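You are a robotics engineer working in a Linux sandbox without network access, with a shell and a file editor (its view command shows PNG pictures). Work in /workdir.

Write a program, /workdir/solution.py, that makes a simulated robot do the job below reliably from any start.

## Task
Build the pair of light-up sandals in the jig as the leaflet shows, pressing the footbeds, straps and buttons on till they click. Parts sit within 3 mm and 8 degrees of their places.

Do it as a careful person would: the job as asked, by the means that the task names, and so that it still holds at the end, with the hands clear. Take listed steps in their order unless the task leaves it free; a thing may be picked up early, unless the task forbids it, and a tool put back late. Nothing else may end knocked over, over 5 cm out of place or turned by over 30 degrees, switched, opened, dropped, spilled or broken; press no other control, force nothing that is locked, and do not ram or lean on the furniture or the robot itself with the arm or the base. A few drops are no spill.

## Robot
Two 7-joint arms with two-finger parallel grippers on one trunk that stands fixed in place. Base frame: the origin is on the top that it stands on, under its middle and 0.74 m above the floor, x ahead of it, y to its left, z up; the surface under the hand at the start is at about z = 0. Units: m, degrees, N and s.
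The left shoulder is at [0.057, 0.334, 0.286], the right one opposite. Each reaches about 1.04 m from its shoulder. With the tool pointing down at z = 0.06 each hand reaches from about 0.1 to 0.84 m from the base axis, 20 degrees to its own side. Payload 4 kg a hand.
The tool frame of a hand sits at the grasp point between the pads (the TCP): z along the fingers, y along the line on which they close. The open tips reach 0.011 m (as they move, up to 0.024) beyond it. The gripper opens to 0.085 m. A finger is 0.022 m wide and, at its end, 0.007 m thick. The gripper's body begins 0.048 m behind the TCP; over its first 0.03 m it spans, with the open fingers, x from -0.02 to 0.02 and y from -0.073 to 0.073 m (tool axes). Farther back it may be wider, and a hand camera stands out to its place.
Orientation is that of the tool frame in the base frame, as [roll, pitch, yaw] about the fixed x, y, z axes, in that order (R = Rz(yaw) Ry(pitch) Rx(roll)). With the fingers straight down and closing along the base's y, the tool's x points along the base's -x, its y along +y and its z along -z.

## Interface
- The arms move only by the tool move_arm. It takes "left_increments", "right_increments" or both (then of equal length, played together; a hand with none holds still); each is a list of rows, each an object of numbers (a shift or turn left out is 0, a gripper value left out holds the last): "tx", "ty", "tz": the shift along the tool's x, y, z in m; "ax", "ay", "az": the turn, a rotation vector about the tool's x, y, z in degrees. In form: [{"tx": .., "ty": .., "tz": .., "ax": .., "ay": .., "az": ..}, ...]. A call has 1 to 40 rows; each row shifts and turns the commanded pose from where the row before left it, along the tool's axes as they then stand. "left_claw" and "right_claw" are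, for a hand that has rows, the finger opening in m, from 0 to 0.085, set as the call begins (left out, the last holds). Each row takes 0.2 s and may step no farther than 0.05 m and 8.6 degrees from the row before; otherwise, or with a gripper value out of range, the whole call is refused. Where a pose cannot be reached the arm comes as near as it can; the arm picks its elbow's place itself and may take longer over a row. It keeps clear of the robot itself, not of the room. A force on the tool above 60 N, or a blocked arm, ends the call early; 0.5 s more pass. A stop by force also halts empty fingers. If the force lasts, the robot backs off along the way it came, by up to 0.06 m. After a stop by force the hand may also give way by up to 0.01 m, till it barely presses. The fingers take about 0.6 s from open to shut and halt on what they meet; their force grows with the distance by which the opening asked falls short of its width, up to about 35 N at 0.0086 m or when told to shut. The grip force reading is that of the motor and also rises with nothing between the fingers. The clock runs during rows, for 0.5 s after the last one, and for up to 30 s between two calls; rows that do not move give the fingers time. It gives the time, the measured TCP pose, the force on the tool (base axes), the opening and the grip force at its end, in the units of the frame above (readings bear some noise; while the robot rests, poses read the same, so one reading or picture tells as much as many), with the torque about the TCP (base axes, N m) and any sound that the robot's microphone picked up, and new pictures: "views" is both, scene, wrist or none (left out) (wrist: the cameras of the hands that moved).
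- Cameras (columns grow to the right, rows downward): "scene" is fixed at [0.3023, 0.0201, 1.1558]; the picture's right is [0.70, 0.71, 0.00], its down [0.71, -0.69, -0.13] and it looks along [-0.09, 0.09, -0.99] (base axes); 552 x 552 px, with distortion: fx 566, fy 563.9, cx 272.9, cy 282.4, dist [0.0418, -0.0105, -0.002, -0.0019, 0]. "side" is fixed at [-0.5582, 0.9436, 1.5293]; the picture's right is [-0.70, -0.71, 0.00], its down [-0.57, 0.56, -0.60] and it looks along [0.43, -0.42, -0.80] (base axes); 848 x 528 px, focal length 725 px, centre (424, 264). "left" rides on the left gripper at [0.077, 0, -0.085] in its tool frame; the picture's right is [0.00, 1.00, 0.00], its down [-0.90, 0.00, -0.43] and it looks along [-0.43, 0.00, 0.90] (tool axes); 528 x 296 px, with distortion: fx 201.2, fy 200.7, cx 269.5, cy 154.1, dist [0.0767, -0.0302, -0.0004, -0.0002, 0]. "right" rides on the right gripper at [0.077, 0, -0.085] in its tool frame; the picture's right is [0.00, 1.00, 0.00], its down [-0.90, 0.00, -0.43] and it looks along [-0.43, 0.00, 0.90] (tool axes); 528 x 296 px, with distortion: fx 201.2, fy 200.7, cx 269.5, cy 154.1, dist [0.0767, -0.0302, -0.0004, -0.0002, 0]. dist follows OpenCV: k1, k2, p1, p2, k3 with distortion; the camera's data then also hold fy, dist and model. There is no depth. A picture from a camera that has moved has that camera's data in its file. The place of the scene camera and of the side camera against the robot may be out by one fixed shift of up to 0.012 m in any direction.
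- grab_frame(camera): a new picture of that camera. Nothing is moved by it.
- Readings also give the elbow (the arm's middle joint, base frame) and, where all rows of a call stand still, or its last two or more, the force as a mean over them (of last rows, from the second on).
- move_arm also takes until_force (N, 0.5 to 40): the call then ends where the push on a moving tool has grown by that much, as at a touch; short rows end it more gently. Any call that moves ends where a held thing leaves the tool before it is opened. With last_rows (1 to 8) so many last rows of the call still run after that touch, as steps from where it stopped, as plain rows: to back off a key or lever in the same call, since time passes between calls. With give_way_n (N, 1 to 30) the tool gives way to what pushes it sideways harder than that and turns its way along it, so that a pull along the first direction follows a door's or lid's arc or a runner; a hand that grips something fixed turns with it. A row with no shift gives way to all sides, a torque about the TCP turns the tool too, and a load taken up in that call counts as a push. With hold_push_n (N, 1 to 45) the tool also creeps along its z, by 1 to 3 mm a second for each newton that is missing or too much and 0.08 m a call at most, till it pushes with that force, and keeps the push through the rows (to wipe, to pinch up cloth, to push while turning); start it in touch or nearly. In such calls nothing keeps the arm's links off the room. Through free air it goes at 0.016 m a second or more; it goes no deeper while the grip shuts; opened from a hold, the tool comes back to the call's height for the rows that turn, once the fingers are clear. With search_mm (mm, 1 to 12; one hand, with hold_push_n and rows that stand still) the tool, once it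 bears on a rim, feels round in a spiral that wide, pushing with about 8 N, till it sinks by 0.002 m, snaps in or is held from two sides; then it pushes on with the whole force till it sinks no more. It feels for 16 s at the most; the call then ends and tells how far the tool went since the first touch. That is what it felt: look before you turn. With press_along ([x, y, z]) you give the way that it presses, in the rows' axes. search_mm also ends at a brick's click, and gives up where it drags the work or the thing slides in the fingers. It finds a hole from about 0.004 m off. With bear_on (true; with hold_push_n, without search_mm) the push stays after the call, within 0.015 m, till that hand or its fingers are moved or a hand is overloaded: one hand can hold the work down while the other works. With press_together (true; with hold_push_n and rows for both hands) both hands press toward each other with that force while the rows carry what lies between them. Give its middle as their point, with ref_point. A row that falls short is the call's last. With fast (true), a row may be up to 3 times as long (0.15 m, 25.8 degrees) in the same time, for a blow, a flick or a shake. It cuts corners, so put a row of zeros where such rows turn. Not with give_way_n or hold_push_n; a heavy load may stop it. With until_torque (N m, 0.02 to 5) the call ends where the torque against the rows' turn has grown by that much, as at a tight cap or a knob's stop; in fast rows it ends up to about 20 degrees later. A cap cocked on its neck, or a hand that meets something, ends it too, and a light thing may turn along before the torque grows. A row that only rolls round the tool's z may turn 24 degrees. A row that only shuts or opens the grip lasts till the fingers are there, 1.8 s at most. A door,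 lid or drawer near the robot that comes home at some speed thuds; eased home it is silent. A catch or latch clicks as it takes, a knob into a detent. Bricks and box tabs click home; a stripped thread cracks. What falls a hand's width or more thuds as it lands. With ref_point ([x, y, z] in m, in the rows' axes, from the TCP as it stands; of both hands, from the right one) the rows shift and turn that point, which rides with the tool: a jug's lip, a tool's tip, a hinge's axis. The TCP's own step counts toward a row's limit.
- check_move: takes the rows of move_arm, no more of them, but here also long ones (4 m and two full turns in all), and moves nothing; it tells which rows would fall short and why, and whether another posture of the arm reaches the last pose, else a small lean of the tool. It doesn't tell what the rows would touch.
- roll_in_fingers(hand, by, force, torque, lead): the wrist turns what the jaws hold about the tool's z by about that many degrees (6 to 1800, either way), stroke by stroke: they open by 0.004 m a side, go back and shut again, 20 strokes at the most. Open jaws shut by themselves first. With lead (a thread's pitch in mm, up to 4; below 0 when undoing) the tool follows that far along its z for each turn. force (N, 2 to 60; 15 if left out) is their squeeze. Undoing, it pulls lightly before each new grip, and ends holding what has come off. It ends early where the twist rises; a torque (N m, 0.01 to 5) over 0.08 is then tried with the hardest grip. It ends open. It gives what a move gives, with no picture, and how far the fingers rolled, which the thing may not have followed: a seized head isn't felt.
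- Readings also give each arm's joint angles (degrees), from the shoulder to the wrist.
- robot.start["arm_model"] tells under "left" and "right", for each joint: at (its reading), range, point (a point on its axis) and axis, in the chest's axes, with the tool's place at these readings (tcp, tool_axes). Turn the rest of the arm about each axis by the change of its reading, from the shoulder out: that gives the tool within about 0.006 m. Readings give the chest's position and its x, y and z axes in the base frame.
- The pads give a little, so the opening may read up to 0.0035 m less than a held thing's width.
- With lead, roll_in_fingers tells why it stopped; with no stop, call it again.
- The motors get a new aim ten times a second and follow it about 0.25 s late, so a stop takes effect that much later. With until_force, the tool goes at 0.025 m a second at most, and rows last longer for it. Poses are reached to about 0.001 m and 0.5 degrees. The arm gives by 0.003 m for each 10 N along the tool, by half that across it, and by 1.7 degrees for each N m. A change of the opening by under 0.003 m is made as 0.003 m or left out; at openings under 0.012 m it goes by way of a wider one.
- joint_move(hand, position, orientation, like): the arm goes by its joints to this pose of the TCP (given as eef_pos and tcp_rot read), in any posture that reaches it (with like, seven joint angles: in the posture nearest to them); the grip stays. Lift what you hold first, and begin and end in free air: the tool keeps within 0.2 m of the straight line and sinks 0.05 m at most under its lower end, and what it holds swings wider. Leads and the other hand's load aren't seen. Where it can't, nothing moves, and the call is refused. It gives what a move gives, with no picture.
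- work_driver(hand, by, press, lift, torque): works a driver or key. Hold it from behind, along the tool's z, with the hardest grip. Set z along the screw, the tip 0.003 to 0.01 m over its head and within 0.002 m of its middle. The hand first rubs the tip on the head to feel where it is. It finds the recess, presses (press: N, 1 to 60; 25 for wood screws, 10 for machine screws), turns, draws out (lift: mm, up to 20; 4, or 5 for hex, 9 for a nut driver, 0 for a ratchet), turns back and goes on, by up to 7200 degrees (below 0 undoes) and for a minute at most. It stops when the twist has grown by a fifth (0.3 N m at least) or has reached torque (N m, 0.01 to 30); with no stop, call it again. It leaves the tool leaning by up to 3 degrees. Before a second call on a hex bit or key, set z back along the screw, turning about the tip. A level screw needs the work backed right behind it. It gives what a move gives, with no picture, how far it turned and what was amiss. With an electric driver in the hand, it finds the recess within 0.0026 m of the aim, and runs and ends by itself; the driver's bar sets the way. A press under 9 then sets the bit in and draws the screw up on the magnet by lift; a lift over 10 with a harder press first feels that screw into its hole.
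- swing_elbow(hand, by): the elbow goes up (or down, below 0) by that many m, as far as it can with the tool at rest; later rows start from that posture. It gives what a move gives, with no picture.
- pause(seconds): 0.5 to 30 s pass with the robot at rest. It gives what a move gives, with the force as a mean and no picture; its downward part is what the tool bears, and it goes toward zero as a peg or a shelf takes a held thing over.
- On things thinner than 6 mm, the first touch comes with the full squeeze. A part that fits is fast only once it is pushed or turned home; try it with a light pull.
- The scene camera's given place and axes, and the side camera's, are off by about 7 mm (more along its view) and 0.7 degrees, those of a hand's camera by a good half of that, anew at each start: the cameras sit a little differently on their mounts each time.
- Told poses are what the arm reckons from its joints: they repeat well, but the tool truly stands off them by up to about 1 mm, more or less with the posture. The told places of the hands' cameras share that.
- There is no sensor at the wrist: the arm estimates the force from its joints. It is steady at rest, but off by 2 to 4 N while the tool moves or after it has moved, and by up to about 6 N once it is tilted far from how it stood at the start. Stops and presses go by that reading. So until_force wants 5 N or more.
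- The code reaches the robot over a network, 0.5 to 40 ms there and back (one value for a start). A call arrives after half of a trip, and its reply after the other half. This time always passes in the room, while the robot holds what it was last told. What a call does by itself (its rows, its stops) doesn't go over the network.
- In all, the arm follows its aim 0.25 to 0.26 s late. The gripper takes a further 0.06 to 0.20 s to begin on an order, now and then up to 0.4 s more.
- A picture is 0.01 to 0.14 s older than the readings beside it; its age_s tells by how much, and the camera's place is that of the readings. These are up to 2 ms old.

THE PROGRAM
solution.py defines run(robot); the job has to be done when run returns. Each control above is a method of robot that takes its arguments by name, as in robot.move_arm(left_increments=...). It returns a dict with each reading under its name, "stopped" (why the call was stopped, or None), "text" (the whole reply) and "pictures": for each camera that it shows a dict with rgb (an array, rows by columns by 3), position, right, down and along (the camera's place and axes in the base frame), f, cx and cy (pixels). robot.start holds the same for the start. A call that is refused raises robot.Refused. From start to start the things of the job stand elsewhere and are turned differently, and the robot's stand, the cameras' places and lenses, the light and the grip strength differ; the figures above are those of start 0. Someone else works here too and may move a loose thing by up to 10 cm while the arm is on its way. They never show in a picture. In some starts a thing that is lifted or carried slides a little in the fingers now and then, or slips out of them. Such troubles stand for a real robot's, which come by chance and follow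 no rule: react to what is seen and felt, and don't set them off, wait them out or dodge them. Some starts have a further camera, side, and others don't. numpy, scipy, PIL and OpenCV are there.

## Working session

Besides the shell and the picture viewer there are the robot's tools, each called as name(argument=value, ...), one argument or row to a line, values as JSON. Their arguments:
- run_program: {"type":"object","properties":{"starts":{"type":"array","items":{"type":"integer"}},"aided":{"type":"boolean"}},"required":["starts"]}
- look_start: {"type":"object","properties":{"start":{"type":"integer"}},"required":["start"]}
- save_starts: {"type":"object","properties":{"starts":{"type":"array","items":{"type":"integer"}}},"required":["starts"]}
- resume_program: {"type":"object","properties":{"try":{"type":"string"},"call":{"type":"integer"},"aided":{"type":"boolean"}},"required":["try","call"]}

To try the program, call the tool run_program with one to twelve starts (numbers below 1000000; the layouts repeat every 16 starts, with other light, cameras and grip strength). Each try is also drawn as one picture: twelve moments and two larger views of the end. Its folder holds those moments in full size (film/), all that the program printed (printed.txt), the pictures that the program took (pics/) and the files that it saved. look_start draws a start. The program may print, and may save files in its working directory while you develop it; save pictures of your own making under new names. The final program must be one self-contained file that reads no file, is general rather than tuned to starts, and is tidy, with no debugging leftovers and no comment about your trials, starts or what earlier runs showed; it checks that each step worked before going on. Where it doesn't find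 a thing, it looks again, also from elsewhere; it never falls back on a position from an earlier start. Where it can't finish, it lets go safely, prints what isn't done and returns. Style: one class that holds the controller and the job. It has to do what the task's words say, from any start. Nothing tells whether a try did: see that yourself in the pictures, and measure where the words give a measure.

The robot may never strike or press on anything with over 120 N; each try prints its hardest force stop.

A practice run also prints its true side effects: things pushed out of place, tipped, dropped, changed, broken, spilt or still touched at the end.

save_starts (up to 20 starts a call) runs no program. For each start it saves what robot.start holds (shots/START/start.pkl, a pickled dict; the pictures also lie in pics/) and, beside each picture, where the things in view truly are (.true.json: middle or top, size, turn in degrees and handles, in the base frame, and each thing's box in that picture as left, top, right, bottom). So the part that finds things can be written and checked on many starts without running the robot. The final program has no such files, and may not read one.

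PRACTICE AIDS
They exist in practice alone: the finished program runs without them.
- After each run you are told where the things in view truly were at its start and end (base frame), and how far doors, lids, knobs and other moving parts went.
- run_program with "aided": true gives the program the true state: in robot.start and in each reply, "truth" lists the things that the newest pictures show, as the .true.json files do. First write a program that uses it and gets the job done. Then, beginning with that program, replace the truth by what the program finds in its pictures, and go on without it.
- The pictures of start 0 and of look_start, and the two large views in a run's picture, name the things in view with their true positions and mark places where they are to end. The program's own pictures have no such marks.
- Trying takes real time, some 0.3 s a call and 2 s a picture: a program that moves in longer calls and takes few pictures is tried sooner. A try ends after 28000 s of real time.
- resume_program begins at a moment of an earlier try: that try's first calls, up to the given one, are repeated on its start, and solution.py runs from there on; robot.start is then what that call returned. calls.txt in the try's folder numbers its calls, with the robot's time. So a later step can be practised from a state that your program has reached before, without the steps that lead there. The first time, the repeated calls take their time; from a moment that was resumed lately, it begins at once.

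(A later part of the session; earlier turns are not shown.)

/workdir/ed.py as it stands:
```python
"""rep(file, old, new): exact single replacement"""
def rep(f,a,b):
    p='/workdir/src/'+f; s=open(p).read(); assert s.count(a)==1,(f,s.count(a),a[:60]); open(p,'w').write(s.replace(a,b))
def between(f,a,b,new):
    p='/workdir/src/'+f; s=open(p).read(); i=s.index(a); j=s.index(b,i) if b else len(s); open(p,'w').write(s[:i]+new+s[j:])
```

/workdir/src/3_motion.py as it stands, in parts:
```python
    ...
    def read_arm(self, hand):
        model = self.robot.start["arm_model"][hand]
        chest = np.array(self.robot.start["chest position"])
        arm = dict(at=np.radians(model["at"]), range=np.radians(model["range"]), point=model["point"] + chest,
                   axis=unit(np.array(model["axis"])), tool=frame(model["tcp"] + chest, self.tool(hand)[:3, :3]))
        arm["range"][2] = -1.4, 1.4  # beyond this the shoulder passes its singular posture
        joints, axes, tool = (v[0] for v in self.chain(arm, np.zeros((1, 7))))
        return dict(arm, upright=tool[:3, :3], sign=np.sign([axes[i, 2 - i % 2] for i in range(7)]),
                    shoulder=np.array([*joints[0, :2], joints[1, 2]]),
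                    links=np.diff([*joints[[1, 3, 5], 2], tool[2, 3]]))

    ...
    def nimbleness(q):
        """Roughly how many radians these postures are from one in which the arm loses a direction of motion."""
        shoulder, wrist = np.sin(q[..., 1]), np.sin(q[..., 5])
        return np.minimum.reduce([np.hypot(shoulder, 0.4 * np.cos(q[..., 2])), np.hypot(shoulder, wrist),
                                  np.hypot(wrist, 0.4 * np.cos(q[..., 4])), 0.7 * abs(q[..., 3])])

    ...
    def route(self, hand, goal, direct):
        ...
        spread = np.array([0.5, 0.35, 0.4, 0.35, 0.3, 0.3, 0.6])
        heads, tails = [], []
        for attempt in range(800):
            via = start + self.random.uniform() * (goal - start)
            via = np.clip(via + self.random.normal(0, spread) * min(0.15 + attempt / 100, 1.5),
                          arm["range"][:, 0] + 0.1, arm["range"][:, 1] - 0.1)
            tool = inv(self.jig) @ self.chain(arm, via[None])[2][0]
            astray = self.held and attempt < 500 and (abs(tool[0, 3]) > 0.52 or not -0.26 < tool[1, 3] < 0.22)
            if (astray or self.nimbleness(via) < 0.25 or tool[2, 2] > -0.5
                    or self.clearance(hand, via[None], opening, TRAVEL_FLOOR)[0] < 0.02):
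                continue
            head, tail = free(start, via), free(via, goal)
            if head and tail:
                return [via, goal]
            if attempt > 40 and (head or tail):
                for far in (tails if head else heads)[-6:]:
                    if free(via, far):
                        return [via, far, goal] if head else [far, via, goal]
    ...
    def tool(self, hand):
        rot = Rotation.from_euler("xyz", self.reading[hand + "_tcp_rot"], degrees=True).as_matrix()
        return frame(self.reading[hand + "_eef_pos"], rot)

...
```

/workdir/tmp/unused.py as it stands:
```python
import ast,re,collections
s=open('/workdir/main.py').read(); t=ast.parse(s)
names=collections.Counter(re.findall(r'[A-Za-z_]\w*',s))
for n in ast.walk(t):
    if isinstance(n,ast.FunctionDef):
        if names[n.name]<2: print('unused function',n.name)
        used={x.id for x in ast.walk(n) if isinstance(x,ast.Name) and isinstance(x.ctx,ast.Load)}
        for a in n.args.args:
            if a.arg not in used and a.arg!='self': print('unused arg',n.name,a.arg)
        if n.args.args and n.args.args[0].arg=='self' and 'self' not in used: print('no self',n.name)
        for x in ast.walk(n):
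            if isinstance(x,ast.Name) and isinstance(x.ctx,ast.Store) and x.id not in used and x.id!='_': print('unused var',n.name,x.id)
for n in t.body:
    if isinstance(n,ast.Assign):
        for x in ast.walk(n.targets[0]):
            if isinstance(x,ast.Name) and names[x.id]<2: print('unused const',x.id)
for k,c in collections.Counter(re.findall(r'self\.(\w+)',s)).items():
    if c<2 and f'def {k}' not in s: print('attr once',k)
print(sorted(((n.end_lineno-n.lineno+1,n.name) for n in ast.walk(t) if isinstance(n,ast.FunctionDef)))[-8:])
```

```bash
cd /workdir; cat > tmp/e.py <<'E'
from ed import *
rep('3_motion.py','''        arm["range"][2] = -1.4, 1.4  # beyond this the shoulder passes its singular posture
''','''        arm["range"][:3] = (-2.75, 2.75), (-0.6, arm["range"][1, 1]), (-1.4, 1.4)  # keeps the shoulder in one posture
''')
rep('3_motion.py','''            if (astray or self.nimbleness(via) < 0.25 or tool[2, 2] > -0.5
''','''            if (astray or self.nimbleness(via) < 0.25 or abs(via[1]) < 0.1 or tool[2, 2] > -0.5
''')
E
./py tmp/e.py; python3 build.py; awk 'length>120' src/*.py; python3 tmp/unused.py; cat src/2_class.py src/7_place.py src/9_end.py
```

```text
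unused function run
unused function __init__
[(27, 'approach'), (27, 'set_aside'), (28, '__init__'), (35, 'fetching_holds'), (35, 'match'), (36, 'outline'), (40, 'route'), (54, 'part_kinds')]
class Cobbler:
    def __init__(self, robot):
        self.robot = robot
        self.troubles = (RuntimeError, ArithmeticError, ValueError, robot.Refused)
        self.reading = robot.start
        self.random = np.random.default_rng(0)
        self.held = None
        self.straddle = OPEN
        self.clicked = False
        self.active = None
        self.arms = {hand: self.read_arm(hand) for hand in SIDES}
        self.aim = {hand: self.tool(hand) for hand in SIDES}
        self.resting = {hand: self.balls(hand, self.joints(hand)[None], OPEN) for hand in SIDES}
        self.mount = {hand: inv(self.aim[hand]) @ self.told_camera(robot.start["pictures"][hand]) for hand in SIDES}
        self.kinds = part_kinds()
        self.jig_model = jig_shape()
        self.jig = None
        self.leaflet = None
        self.loose = []
        self.sandals = {side: {} for side in SIDES}
        self.cells = np.array([(x, y, 0) for x in np.arange(-0.6, 0.61, 0.03) for y in np.arange(-0.33, 0.46, 0.03)])
        self.unseen = np.where((abs(self.cells[:, 0]) < 0.58) & (abs(self.cells[:, 1]) < 0.26), 1.0, 0.1)
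        self.interest = np.ones(len(self.cells))
        self.last_place = None
        self.fallen = False
        self.doubted = 0 * Z  # the way up in which a part has turned out not to lie
        self.shunned = []
        self.hindrance = None
        self.daring = 0.0  # how much the choice of a hold is left to chance

    # ------------------------------------------------------------ fitting a part

    def see_seat(self, view, side, kind, seat):
        """The seat as this picture shows it, or None; judged by what the part goes onto, or by its neighbour."""
        shift, sandal = seat @ inv(self.seat(side, kind)), self.sandals[side]
        side = side if sandal else self.other(side)
        support = self.sandals[side].get(kind.get("stud", side + " outsole"))
        model, before = (support["kind"]["model"], support["pose"]) if support else (self.jig_model, self.jig)
        if sandal and "stud" not in kind:
            model = outsole_shape(side, min(len(sandal) - 1, 3))
        others = [(part["kind"]["model"], shift @ part["pose"]) for part in self.built() if part is not support]
        pose, quality = self.fit(view, model, shift @ before, (1.5, 1.5, 0.1, 0.03, 0.03, 1), others=others)
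        return pose @ inv(before) @ inv(shift) @ seat if quality > 0.3 else None

    def home(self, hand, kind, seat):
        """The pose of the tool at which the held part would sit in this seat."""
        return min((twin @ inv(self.held["grip"]) for twin in twins(kind, seat)),
                   key=lambda tool: length(twist(inv(self.aim[hand]) @ tool)[3:]))

    def align(self, side, hand, kind):
        """Hold the part just above its seat, looking at both from afar and from near; gives the seat as it was seen.

        From afar the part may hide its seat, and near its pocket an inlay's edges can't be told from the pocket's."""
        view, seat = self.look(hand), self.seat(side, kind)
        self.see_load(view, 0.0018)
        seen = self.see_seat(view, side, kind, seat)
        seat = seat if seen is None else seen
        home = self.home(hand, kind, seat)
        self.move(hand, raised(home, kind["entry"] + 0.03))
        if self.move(hand, raised(home, kind["entry"] + 0.008), step=0.005, rest=3, until_force=7):
            raise RuntimeError("something is in the way")
        view = self.look(hand)
        if kind["force"]:
            self.see_load(view, 0.0018)
        seat = self.see_seat(view, side, kind, seat)
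        if seat is None:
            raise RuntimeError("its seat isn't where it should be")
        return seat

    def enter(self, hand, kind, home):
        """Lower the part over its seat, at one spot after the other, till it goes past the rim."""
        for x, y in [(0, 0), *circle(0.0009, 6)[[0, 3, 1, 4, 2, 5]], *circle(0.0018, 12)]:
            spot = home @ frame([x, y, 0])
            self.move(hand, raised(spot, kind["entry"] + 0.0034))
            if self.sink(hand, raised(spot, kind["inside"])):
                return
            self.move(hand, raised(self.aim[hand], 0.004))
        self.held["trusted"], self.doubted = False, Z
        raise RuntimeError("it doesn't go into its seat")

    def push(self, hand, force):
        """Push straight down till a click is heard or both the lag and the reading tell this force; then ease off."""
        idle = self.reading[hand + "_contact_force"][2] - self.lag(hand) * STIFFNESS
        for _ in range(round(force / STIFFNESS / 0.001) + 2):
            if self.clicked or min(self.lag(hand) * STIFFNESS, self.reading[hand + "_contact_force"][2] - idle) > force:
                break
            self.move(hand, raised(self.aim[hand], -0.002))
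        self.move(hand, raised(self.aim[hand], max(self.lag(hand) - 0.0005, 0)), step=0.004)

    def press_from_above(self, hand, kind, seat, force):
        """Press on the part with the finger tips; gives how far it then stands above its seat."""
        y, top, opening = kind["top"]
        tool = frame(carry(seat, np.array([0, y, top + tip_reach(opening)])), self.aim[hand][:3, :3])
        self.move(hand, raised(tool, 0.035), claw=opening, rest=3)
        self.move(hand, raised(tool, -0.001), step=0.004, until_force=7)
        self.push(hand, force)
        height = (self.tool(hand) - tool)[2, 3]
        self.rise(hand)
        return height

    def confirm(self, side, hand, kind, seat):
        """Count the part as fitted if it clicks or lies flush and, if it is an outsole, is seen in its nest."""
        if not kind["clicks"]:
            fitted = self.press_from_above(hand, kind, seat, 7) < 0.001
        else:
            if not self.clicked:
                self.press_from_above(hand, kind, seat, 38)
            fitted, self.clicked = self.clicked, False
        if fitted and not self.sandals[side]:
            pose, quality = self.fit(self.look(hand), kind["model"], seat, (1.5, 1.5, 0.1, 0.03, 0.03, 3),
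                                     others=self.bodies(self.built()))
            fitted = quality > 0.5 and length((pose - seat)[:3, 3]) < 0.003
        if fitted:
            self.sandals[side][kind["name"]] = dict(kind=kind, pose=self.seat(side, kind))
        return fitted

    def place(self, side):
        """Bring the held part into its seat and push it home."""
        hand, kind = self.held["hand"], self.held["kind"]
        if not self.reach([hand], *self.ways_in(side, kind, self.held["grip"])):
            raise RuntimeError("the hand can't get to its seat")
        seat, self.clicked = self.align(side, hand, kind), False
        self.enter(hand, kind, self.home(hand, kind, seat))
        if kind["force"]:
            self.held = None
            self.push(hand, kind["force"])
        else:
            self.straddle = self.held["width"] + LEAST_STROKE
        self.let_go(hand)
        if not self.confirm(side, hand, kind, seat):
            self.lose(seat[:3, 3], fallen=True)
            raise RuntimeError("it doesn't sit in its seat")

    def check_seats(self, kind):
        """If a part that clicks was lost over an empty seat and rests there, take it into stock."""
        for side, name in self.todo():
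            seat = raised(self.seat(side, kind), 0.002)
            if self.fallen and name == kind["name"] and length((seat[:3, 3] - self.last_place)[:2]) < 0.05:
                view = self.vantage(SIDES, middle(kind, seat), 0.15 + 0.5 * np.ptp(kind["corners"]), 0, 15)
                if view is None:
                    continue
                pose, quality = self.fit(view, kind["model"], seat, (1, 1, 1, 0.5, 0.5, 3),
                                         others=self.bodies(self.built()))
                if quality > 0.5:
                    self.loose.append(dict(kind=kind, pose=pose, worth=2.0))
                    self.fallen = False

    def settle(self, part):
        """If the part has fallen into an empty seat, press it home; tells whether it sits there now."""
        kind, pose = part["kind"], part["pose"]
        reach, swing, upright = (0.003, 6, 0.97) if kind["force"] else (0.008, 25, 0.8)
        for side, name in self.todo():
            seat = self.seat(side, kind)
            miss = middle(kind, pose) - middle(kind, seat)
            turned = abs(wrap(heading(pose) - heading(seat), kind["period"])) * (kind["period"] > 30)
            if (name == kind["name"] and length(miss[:2]) < reach and abs(miss[2]) < kind["entry"] + 0.004
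                    and turned < swing and pose[2, 2] > upright):
                grip = inv(frame((kind["top"][1] + tip_reach(0)) * Z, down(90)))
                reached, self.clicked = self.reach(SIDES, *self.ways_in(side, kind, grip)), False
                if reached and self.confirm(side, reached[0], kind, seat):
                    self.forget(part)
                    return True
        return False

    # ------------------------------------------------------------ the job

    def install(self, side, kind):
        """Bring a part of this kind to its seat, beginning again from wherever it lies after a mishap."""
        self.last_place, self.shunned = carry(self.jig, X * (-0.4 if side == "left" else 0.4)), []
        for attempt in range(36):
            self.daring = np.clip(attempt / 2 - 2, 0, 4)
            try:
                self.get_clear()
                if self.held:
                    self.set_aside(side if self.held["kind"] is kind else None)
                hindrance, self.hindrance = self.hindrance, None
                if hindrance:
                    self.pick(None, hindrance)
                    continue
                if kind["clicks"]:
                    self.check_seats(kind)
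                part = self.find(kind)
                if part is None:
                    break
                if not self.settle(part) and self.pick(side, part):
                    self.place(side)
                if kind["name"] in self.sandals[side]:
                    return
            except self.troubles as trouble:
                self.note(f"{kind['name']} for the {side} sandal: {trouble}")
        raise RuntimeError(f"the {kind['name']} for the {side} sandal couldn't be fitted")

    def todo(self):
        return [(side, step.format(side)) for step in STEPS for side in SIDES
                if step.format(side) not in self.sandals[side]]

    def prepare(self):
        """Find the jig and the leaflet, learn how both hands' cameras sit, and find the parts."""
        views = [self.as_view(name, picture) for name, picture in self.robot.start["pictures"].items()]
        self.find_jig(views)
        views = self.find_leaflet([view for view in views if view["name"] in SIDES])
        self.park("right")
        close_ups = self.calibrate("left") + self.calibrate("right")
        self.find_leaflet([dict(view, camera=view["tool"] @ self.mount[view["name"]]) for view in views])
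        for view in close_ups:
            self.take_stock(view)
        self.survey()

    def finish(self):
        """Put down what is still in the hand, if need be right where it is, and take the hands clear."""
        for attempt in range(4):
            try:
                self.get_clear()
                if self.held and attempt < 2:
                    self.set_aside(None)
                elif self.held:
                    self.move(self.active, raised(self.aim[self.active], -0.3), step=0.008, until_force=6)
                    self.let_go(self.active)
                return self.active and self.park(self.active)
            except self.troubles as trouble:
                self.note(trouble)

    def build(self):
        try:
            self.prepare()
            while self.todo():
                side, name = self.todo()[0]
                self.install(side, self.kinds[name])
        except self.troubles as trouble:
            self.note(trouble)
        self.finish()
        left = [f"{name} of the {side} sandal" for side, name in self.todo()]
        self.note("not done: " + ", ".join(left) if left else "both sandals are built")


def run(robot):
    Cobbler(robot).build()
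```

```bash
cd /workdir; cat src/6_pick.py
```

```text
    # ------------------------------------------------------------ planning a grip

    def dots(self, parts):
        """Points on the jig and on these parts."""
        things = [(self.jig_model, self.jig), *self.bodies(parts)]
        return np.vstack([carry(pose, model["dots"]) for model, pose in things])

    def obstacles(self, parts, around):
        """Points on the jig and on these parts within the gripper's span of a place."""
        dots = self.dots(parts)
        return dots[length((dots - around)[:, :2]) < np.minimum(0.11 + 2 * dots[:, 2], 0.2)]

    @staticmethod
    def finger_room(tool, width, dots):
        """Least distance of these points from the gripper as it straddles something of this width."""
        half, tip = width / 2 + MARGIN, tip_reach(width)
        x, y, z = carry(inv(tool), dots).T
        boxes = [(0, 0.011, half + 0.008, tip), (0, 0.009, half + 0.019, tip - 0.014),
                 (0, 0.02, half + 0.032, tip - 0.036), (0, 0.04, 0.073, -0.048),
                 (0.078, 0.023, 0.025, -0.072), (-0.04, 0.028, 0.03, -0.097)]
        return math.sqrt(min(((abs(x - ahead) - deep).clip(0) ** 2 + (abs(y) - wide).clip(0) ** 2
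                              + (z - end).clip(0) ** 2).min(initial=0.01) for ahead, deep, wide, end in boxes))

    def fitting_holds(self, kind, poses, dots):
        """The holds in which a part that stands upright in one of these poses can be taken and then fitted.

        A hold has a cost, the tool's pose, the part's width, the span to be straddled, and the turn that the closing
        fingers give the part."""
        point, width, angle = kind["grip"]
        for pose, yaw in itertools.product(poses, (0, 180)):
            options = []
            for offset in (0, 0.004, -0.004):
                tool = pose @ frame(point, down(yaw + angle)) @ frame([offset, 0, -tip_reach(width)])
                room = self.finger_room(tool, width, dots)
                if room > 0.001:
                    options.append((150 * abs(offset) + 2 * math.exp(-room / 0.004), tool))
            if options:
                cost, tool = min(options, key=lambda option: option[0])
                yield dict(cost=cost, tool=tool, width=width, span=width, turn=frame(), final=True)

    def fetching_holds(self, kind, pose, dots, twists):
        """The holds in which a part can be taken however it lies, to be set down more nearly upright.

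        Fingers that are twisted about the vertical turn a low part as they close. A tall part would topple, so they
        are tilted sideways instead."""
        own, yaws = carry(pose, kind["model"]["dots"]), range(0, 360, min(kind["period"], 180))
        for (point, width, angle), yaw, twisted, lean in itertools.product(
                kind["handles"], yaws, twists, (0, 14, -14, 26, -26, 38, 47, *LEANS)):
            skew, roll = (0, twisted) if np.ptp(own[:, 2]) > 0.03 else (twisted, 0)
            handle, span = carry(pose, point), width + 0.0005 * abs(twisted)
            tip = tip_reach(width) - width / 2 * math.sin(math.radians(abs(roll)))
            swing = frame(handle, yaw=skew) @ frame(-handle)
            axis = (swing @ pose)[:3, :3] @ turn(Z, yaw + angle) @ Y
            slope, options = math.degrees(math.asin(np.clip(axis[2], -1, 1))) + roll, []
            if abs(slope) > 35 or span + 2 * MARGIN > OPEN or roll and not 0.008 < width < 0.03:
                continue
            rot = down(math.degrees(math.atan2(-axis[0], axis[1]))) @ turn(X, -slope) @ turn(Y, lean)
            for offset, depth in itertools.product((0, 0.004, -0.004, 0.008, -0.008), (0.007, 0.002, -0.001)):
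                tool = frame(handle, rot) @ frame([offset, 0, depth - tip])
                tool = raised(tool, max(own[:, 2].min() + 0.002 - tip_height(tool, width), 0))
                x, _, z = carry(inv(tool), handle)
                inset = 0.0047 - math.hypot(max(abs(x) - 0.0058, 0), max(z - tip + 0.0047, 0))
                if inset > -0.001:
                    options.append((landing(kind, inv(tool) @ swing @ pose, width)[0] + 100 * abs(x)
                                    + 2 * math.exp(-inset / 0.002), tool))
            for cost, tool in sorted(options, key=lambda option: option[0]):
                _, y, z = carry(inv(tool), own).T
                high = z < tip - 0.014 if width > 0.008 else own[:, 2] > tip_height(tool, width)
                near = np.vstack([dots, own[(abs(y) > span / 2 + 0.002) & high | (z < -0.045)]])
                room = self.finger_room(tool, span, near)
                if room > 0.001 and min(self.finger_room(raised(tool, 0.02), span, dots),
                                        self.finger_room(backed(tool, 0.06), span, near)) > 0.001:
                    cost += abs(lean) / 36 + (abs(slope) + abs(skew)) / 20 + 2 * math.exp(-room / 0.004)
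                    yield dict(cost=cost, tool=tool, width=width, span=span, turn=swing, final=False)
                    break

    def rough_holds(self, kind, pose, dots):
        """The holds in which a small part can be pinched anyhow, to be taken out of a tight spot."""
        own, width = carry(pose, kind["corners"]), np.ptp(kind["corners"], axis=0).min()
        for yaw, lean in itertools.product(range(0, 360, 15) if is_small(kind) else [], (0, 20, -20)):
            rot = down(yaw, lean)
            across = (own - middle(kind, pose)) @ rot[:, 1]
            centre, span = middle(kind, pose) + rot[:, 1] * (across.max() + across.min()) / 2, np.ptp(across)
            for depth, offset in itertools.product((0.002, -0.001, -0.004), (0, 0.005, -0.005, 0.01, -0.01)):
                tool = frame(centre, rot) @ frame([offset, 0, depth - tip_reach(width)])
                tool = raised(tool, max(own[:, 2].min() + 0.002 - tip_height(tool, width), 0))
                x, _, z = carry(inv(tool) @ pose, kind["model"]["dots"]).T
                covered = ((abs(x) < 0.009) & (z < tip_reach(width) - 0.0015)).mean()
                if covered > 0.1 and all(self.finger_room(raised(tool, by), span, dots) > 0.0012 for by in (0, 0.02)):
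                    yield dict(cost=abs(lean) / 20 + 100 * span - 2 * math.log(covered), tool=tool, width=width,
                               span=span, turn=frame(), final=False)
                    break

    def seat(self, side, kind):
        """Where a part belongs."""
        return self.jig @ frame(np.array([NEST_X[side], 0, NEST_FLOOR]) / 1000 + kind["seat"])

    def ways_in(self, side, kind, grip):
        """Paths of the tool down to the part's seat, for a part that lies so in the hand, and how crowded they are.

        Fingers well behind their proper place would catch on the outsole's rim, which narrows toward the heel."""
        seat, support = self.seat(side, kind), self.sandals[side].get(kind.get("stud"))
        dots = self.obstacles([part for part in self.built() if part is not support], seat[:3, 3])
        tools, (point, width, _) = [twin @ inv(grip) for twin in twins(kind, seat)], kind["grip"]
        rooms = np.array([self.finger_room(raised(tool, 0 if kind["force"] else kind["inside"]), width, dots)
                          for tool in tools])
        behind = [(inv(seat) @ tool)[1, 3] < point[1] - 0.0065 for tool in tools]
        return ([[raised(tool, LIFT - seat[2, 3]), tool] for tool in tools],
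                np.where(behind, np.inf, 2 * np.exp(-rooms / 0.004)))

    def onward_costs(self, side, kind, grips):
        """For each hand and each of these grips, the cost of taking the part to its seat."""
        paths, crowding = map(np.concatenate, zip(*(self.ways_in(side, kind, grip) for grip in grips)))
        return np.array([(self.rank(hand, paths, kind["grip"][1])[0] + crowding).reshape(len(grips), -1).min(1)
                         for hand in SIDES])

    def has_failed(self, tool):
        """Whether the fingers have just missed the part from about this pose."""
        return any(length(twist(inv(tool) @ old) * np.repeat([20, 1], 3)) < 0.3 for old in self.shunned)

    def approach(self, side, part):
        """Bring a hand above the part, if possible in a hold in which it can fit it; gives the hand and the hold.

        The hold also tells how the part lies between the open fingers, and between the closed ones."""
        kind, pose = part["kind"], part["pose"]
        dots = self.obstacles([other for other in self.loose + self.built() if other is not part], pose[:3, 3])
        for holds in (self.fitting_holds(kind, twins(kind, pose) if side and on_bench(pose) else [], dots),
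                      *(self.fetching_holds(kind, pose, dots, twists) for twists in ([0], [16, -16, 30, -30])),
                      self.rough_holds(kind, pose, dots)):
            holds = [dict(hold, lie=inv(hold["tool"]) @ pose, grip=inv(hold["tool"]) @ hold["turn"] @ pose)
                     for hold in holds if not self.has_failed(hold["tool"])]
            if holds:
                costs, tools, spans, grips = ([hold[key] for hold in holds] for key in ("cost", "tool", "span", "grip"))
                costs = self.random.uniform(costs, np.add(costs, self.daring))
                costs = costs + (self.onward_costs(side, kind, grips) if holds[0]["final"] else 0)
                reached = self.reach(SIDES, [[backed(tool, LIFT), tool, backed(tool, 0.04)] for tool in tools], costs,
                                     openings=np.array(spans) + 2 * MARGIN)
                if reached:
                    return reached[0], holds[reached[1]]
        self.shunned, self.hindrance = [], side and self.neighbour(part)
        if not self.hindrance:
            stuck = bool(side and self.daring)
            self.forget(part)
            self.lose(pose[:3, 3], fallen=stuck or bool(side) and not on_bench(pose))
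            if stuck:
                self.drag(part, dots)
        raise RuntimeError("no hand can get at it")

    def drag(self, part, dots):
        """Put shut finger tips on a part that can't be gripped, and draw it a little way toward open ground."""
        own, paths, costs = carry(part["pose"], part["kind"]["model"]["dots"]), [], []
        for spot in self.random.choice(own[own[:, 2] >= np.percentile(own[:, 2], 70)], 300):
            yaw, bearing, lean = self.random.uniform((0, 0, -25), (360, 360, 40))
            tool, way = frame(spot, down(yaw, lean)) @ frame(-tip_reach(0) * Z), frame(turn(Z, bearing) @ X * 0.025)
            if min(self.finger_room(pose, 0, dots) for pose in (backed(tool, 0.04), tool, way @ tool)) > 0.001:
                paths.append([tool @ frame(-LIFT * Z), tool, way @ tool])
                costs.append(abs(lean) / 30 - 200 * np.diff(self.room_gap(np.array([spot, carry(way, spot)])))[0])
        reached = paths and self.reach(SIDES, paths, np.array(costs), openings=np.zeros(len(paths)))
        if reached:
            hand, (_, tool, end) = reached[0], paths[reached[1]]
            self.move(hand, claw=0, rest=3)
            self.move(hand, backed(tool, -0.004), step=0.003, until_force=6)
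            self.move(hand, end @ inv(tool) @ raised(self.aim[hand], -0.002), step=0.003, until_force=10)
            self.rise(hand)

    def neighbour(self, part):
        """One of the loose parts that stand closest and highest around this one, or None."""
        options = [(0.0, None)]
        for other in self.loose:
            dots = carry(other["pose"], other["kind"]["model"]["dots"]) - middle(part["kind"], part["pose"])
            if other is not part:
                crowding = (0.045 + 2 * dots[:, 2] - length(dots[:, :2])).max()
                options.append((crowding * self.random.uniform(0.3, 1), other))
        return best_of(options)[1]

    # ------------------------------------------------------------ picking up and putting down

    def look_again(self, hand, part):
        """The part as a new picture shows it, or None."""
        view, kind = self.look(hand), part["kind"]
        self.forget(part)
        self.take_stock(view)
        for other in self.loose:
            if other["kind"] is kind and length((other["pose"] - part["pose"])[:3, 3]) < 0.02:
                return other
        pose, quality = self.fit(view, kind["model"], part["pose"], (3, 3, 0, 0, 0, 5 * (kind["period"] > 30)))
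        if quality < 0.6 or any(self.overlap(other, part) for other in self.loose):
            return None
        self.loose.append(dict(part, pose=pose))
        return self.loose[-1]

    def hover(self, side, part):
        """Hold open fingers above the part, seen anew if it can be; gives the part, the hand and the hold."""
        for _ in range(4):
            hand, hold = self.approach(side, part)
            self.straddle = hold["span"] + 2 * MARGIN
            self.move(hand, claw=self.straddle, rest=2)
            seen = self.look_again(hand, part) if on_bench(part["pose"]) else part
            if seen is None and any(self.overlap(other, part) for other in self.loose):
                break
            part = seen or part
            part["pose"] = min(twins(part["kind"], part["pose"]),
                               key=lambda pose: length(twist(inv(self.aim[hand] @ hold["lie"]) @ pose)[3:]))
            tool = part["pose"] @ inv(hold["lie"])
            miss = twist(inv(self.aim[hand]) @ backed(tool, LIFT))
            dots = self.obstacles([other for other in self.loose + self.built() if other is not part], tool[:3, 3])
            room = self.finger_room(tool, hold["span"], dots)
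            if length(miss[:3]) < 0.008 and length(miss[3:]) < 0.27 and room > 0.0005:
                return part, hand, hold
        self.lose(part["pose"][:3, 3])
        raise RuntimeError("it isn't where it was")

    def look_closely(self, hand, part):
        """The part with its pose as it is seen from just above; raises if it isn't there."""
        kind, pose, sure = part["kind"], part["pose"], any(part is other for other in self.loose)
        view = self.look(hand)
        pose, quality = self.fit(view, kind["model"], pose, (2, 2, 0, 0, 0, 6 * (kind["period"] > 30)),
                                 (5, 3, 2) if sure else (8, 5, 3, 2))
        if "stud" in kind and self.hole_darkness([view], rolled(kind, pose)) > 0.25:
            self.forget(part)
            self.lose(pose[:3, 3], fallen=True)
            raise RuntimeError("it lies upside down")
        if quality < (0.4 if sure else 0.55):
            self.rise(hand)
            pose, part = part["pose"], sure and self.look_again(hand, part)
            if not part or length((part["pose"] - pose)[:3, 3]) > 0.002:
                puzzling = len(self.shunned) > 2
                self.forget(puzzling and part)
                self.lose(pose[:3, 3], fallen=puzzling)
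                raise RuntimeError("it isn't where it was")
        part["pose"] = pose
        return part

    def pick(self, side, part):
        """Take the part up; tells whether the grip is one in which it can be fitted."""
        self.last_place = part["pose"][:3, 3]
        part, hand, hold = self.hover(side, part)
        kind, tool = part["kind"], part["pose"] @ inv(hold["lie"])
        self.shunned.append(tool)
        above = carry(part["pose"], kind["model"]["dots"])[:, 2].max() - tip_height(tool, hold["span"]) + 0.016
        touched = self.move(hand, backed(tool, above), rest=1, until_force=7)
        if not touched and on_bench(part["pose"]):
            part = self.look_closely(hand, part)
            tool = part["pose"] @ inv(hold["lie"])
            self.move(hand, backed(tool, above))
        self.forget(part)
        way = [backed(tool, height) for height in np.linspace(above, 0, min(math.ceil(above / 0.004), 30) + 1)[1:]]
        touched = touched or self.play(hand, way, until_force=7)
        if touched or not self.grasp(hand, kind, hold, tool):
            self.doubted = part["pose"][2, :3] * bool(touched or not (self.is_empty(hand) and hold["final"]))
            self.lose(part["pose"][:3, 3], fallen=True)
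            raise RuntimeError("the fingers didn't get hold of it")
        self.move(hand, raised(self.aim[hand], 0.01), step=0.004)
        self.rise(hand)
        self.shunned = []
        if hold["final"]:
            self.see_load(self.look(hand), 0.0025)
        return hold["final"]

    def grasp(self, hand, kind, hold, tool):
        """Close the fingers, which are meant to be at this tool pose; tells whether they hold the part.

        As a soft part gives way the robot may take it for lost and halt the fingers; they are then told anew."""
        claw = hold["width"] - SQUEEZE
        for _ in range(6):
            before = self.opening(hand)
            if self.move(hand, claw=claw, rest=3):
                claw = min(claw, self.opening(hand) - LEAST_STROKE)
            elif abs(self.opening(hand) - before) < 0.0004:
                break
        miss = self.opening(hand) - hold["width"]
        proper = -0.003 < miss < 0.0012 if is_small(kind) else miss < 0.005
        if self.is_empty(hand) or not proper and (hold["final"] or not is_small(kind)):
            return False
        grip = nudge(twist(inv(self.tool(hand)) @ tool) * [1, 0, 1, 0, 1, 0]) @ hold["grip"]
        self.held = dict(hand=hand, kind=kind, grip=grip, width=hold["width"], gap=self.opening(hand),
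                         trusted=not is_small(kind) or proper and on_bench(tool @ hold["lie"]))
        self.feel_load()
        return True

    def is_empty(self, hand):
        return self.reading[hand + "_finger_force"] < 1.5 or self.opening(hand) < 0.0012

    def feel_load(self):
        """Follow the held part as it squashes or springs back between the fingers; raises if it is gone."""
        held, hand = self.held, self.held["hand"]
        force, gap = self.reading[hand + "_finger_force"], self.opening(hand)
        if self.is_empty(hand):
            self.held = None
            self.move(hand, claw=gap - SQUEEZE, rest=3)
            if not self.is_empty(hand):
                self.held = dict(held, trusted=False)
                raise RuntimeError("it has slid in the fingers")
            self.lose(self.tool(hand)[:3, 3], fallen=True)
            raise RuntimeError("it slipped out of the fingers")
        grip = raised(held["grip"], tip_reach(gap) - tip_reach(held["gap"]))
        share = min((gap + force / PAD_STIFFNESS) / held["width"], 1)
        held.update(grip=grip, gap=gap, model=squashed(held["kind"]["model"], grip, share))

    def see_load(self, view, limit):
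        """Update how the part lies in the hand from this picture; raises if it has shifted by more than the limit."""
        held, tool = self.held, view["tool"]
        before, tips = tool @ held["grip"], tool @ frame(tip_reach(held["gap"]) * Z)
        spread = ((0.7, 0.5, 0.1, 0.2, 0.4, 1) if held["kind"]["period"] == 360 else
                  (0.7, 0.03, 0.05, 0.03, 0.2, 0.03 if is_small(held["kind"]) else 0.4))
        pose, quality = self.fit(view, held["model"], before, spread, (4, 3, 2), tips)
        if quality > 0.3:
            held["grip"], view["hiders"][1] = inv(tool) @ pose, (held["model"], pose)
            if length((pose @ inv(before) @ tips - tips)[:3, 3]) > limit:
                raise RuntimeError("it has slid in the fingers")

    def let_go(self, hand):
        self.held = None
        self.move(hand, claw=max(self.straddle, self.opening(hand)), rest=2)
        self.rise(hand)

    def rise(self, hand):
        """Go up, slowly at first, to the height for travelling; empty fingers first draw back along themselves."""
        centres, radii = self.balls(hand, self.joints(hand)[None], self.opening(hand))
        missing, way = LIFT - (centres[0, :, 2] - radii).min(), raised if self.held else backed
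        if missing > 0.006:
            heights = np.r_[0.004, 0.009, 0.015, np.arange(0.03, missing, 0.02), missing, missing].clip(0, missing)
            self.play(hand, [way(self.aim[hand], height) for height in heights])

    def get_clear(self):
        """Free the working hand from whatever it was doing; it keeps what it holds properly."""
        if self.active and self.held:
            self.rise(self.active)
        elif self.active:
            self.let_go(self.active)

    def free_poses(self, kind, rest):
        """Poses on the bench in which a part that rests so would lie clear of everything, with their costs."""
        tree = cKDTree(self.dots(self.loose + self.built())[:, :2])
        dots = carry(rest, kind["model"]["dots"][::len(kind["model"]["dots"]) // 60 + 1])
        for cell, unseen in zip(self.cells, self.unseen):
            place = carry(self.jig, cell) * [1, 1, 0]
            if abs(cell[1]) < 0.25 and abs(cell[0]) < 0.55 and abs(cell[:2]).max() > 0.12:
                spans = [length((place - arm["shoulder"])[:2]) for arm in self.arms.values()]
                for yaw in range(0, 360, 45):
                    points = carry(frame(place, yaw=yaw), dots)
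                    room = min(tree.query(points[:, :2])[0].min(), self.room_gap(points).min())
                    if room > 0.015:
                        awkward = sum(max(0.3 - span, span - 0.62, 0) for span in spans)
                        yield 10 * awkward + unseen + 2 * math.exp(-room / 0.02), frame(place, yaw=yaw) @ rest

    def set_aside(self, side):
        """Put the held part down on a free spot, as nearly upright as the hand can lean.

        If it is upright and meant for a side, the spot is one from which a hand can take it to its seat."""
        hand, kind, grip, width = (self.held[key] for key in ("hand", "kind", "grip", "width"))
        for attempt in range(8):
            _, rest, fall = landing(kind, grip, width, 1 - attempt // 2 * 0.2)
            upright = rest[2, 2] > 0.985
            spots = sorted(self.free_poses(kind, rest),
                           key=lambda spot: spot[0] + self.random.uniform(0, 0.5 + attempt))
            paths, costs, regrips = [], [], []
            for cost, pose in spots[:120]:
                tool, dots = raised(pose @ inv(grip), fall), self.obstacles(self.loose + self.built(), pose[:3, 3])
                flat = frame(pose[:3, 3] * [1, 1, 0], yaw=heading(pose))
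                holds = list(self.fitting_holds(kind, [flat], dots))
                if len(holds) == 2 and self.finger_room(tool, width, dots) > 0.006:
                    paths.append([raised(tool, LIFT), tool, backed(tool, 0.04)])
                    costs.append(cost + holds[0]["cost"])
                    regrips += [[raised(hold["tool"], LIFT), hold["tool"]] for hold in holds]
                    next_grips = [inv(hold["tool"]) @ flat for hold in holds]
            if paths and side and upright:
                again = np.array([self.rank(other, regrips, OPEN)[0].reshape(-1, 2) for other in SIDES])
                costs = costs + (again + self.onward_costs(side, kind, next_grips)[:, None]).min((0, 2)).clip(0, 20)
            reached = paths and self.reach([hand], paths, np.array(costs))
            if reached and self.put_down(paths[reached[1]][1], upright):
                return
        raise RuntimeError("there is no free spot for it")

    def put_down(self, tool, upright):
        """Lower the held part to the bench and let go of it, unless a new picture shows something in the way."""
        hand, kind, width, pose = self.held["hand"], self.held["kind"], self.held["width"], tool @ self.held["grip"]
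        self.take_stock(self.look(hand))
        dots = self.obstacles(self.loose, tool[:3, 3])
        gap = cKDTree(carry(pose, kind["model"]["dots"])[:, :2]).query(dots[:, :2])[0].min(initial=1)
        if gap < 0.008 or self.finger_room(tool, width, dots) < 0.003:
            return False
        self.move(hand, raised(tool, 0.025))
        self.move(hand, raised(tool, -0.006), step=0.003, until_force=5)
        self.last_place = pose[:3, 3] * [1, 1, 0]
        if upright and self.held["trusted"] and abs(self.tool(hand) - tool)[2, 3] < 0.004:
            self.loose.append(dict(kind=kind, pose=frame(self.last_place, yaw=heading(pose)), worth=1.0))
        else:
            self.lose(self.last_place, fallen=True)
        self.held = None
        self.move(hand, claw=max(width, self.opening(hand) + LEAST_STROKE), rest=3)
        self.let_go(hand)
        return True
```

```bash
cd /workdir; cp main.py main_037.py; cp main.py old/main_037.py; cp main.py solution.py; python3 -c "import ast;ast.parse(open('solution.py').read())"
```

```text
(no output)
```

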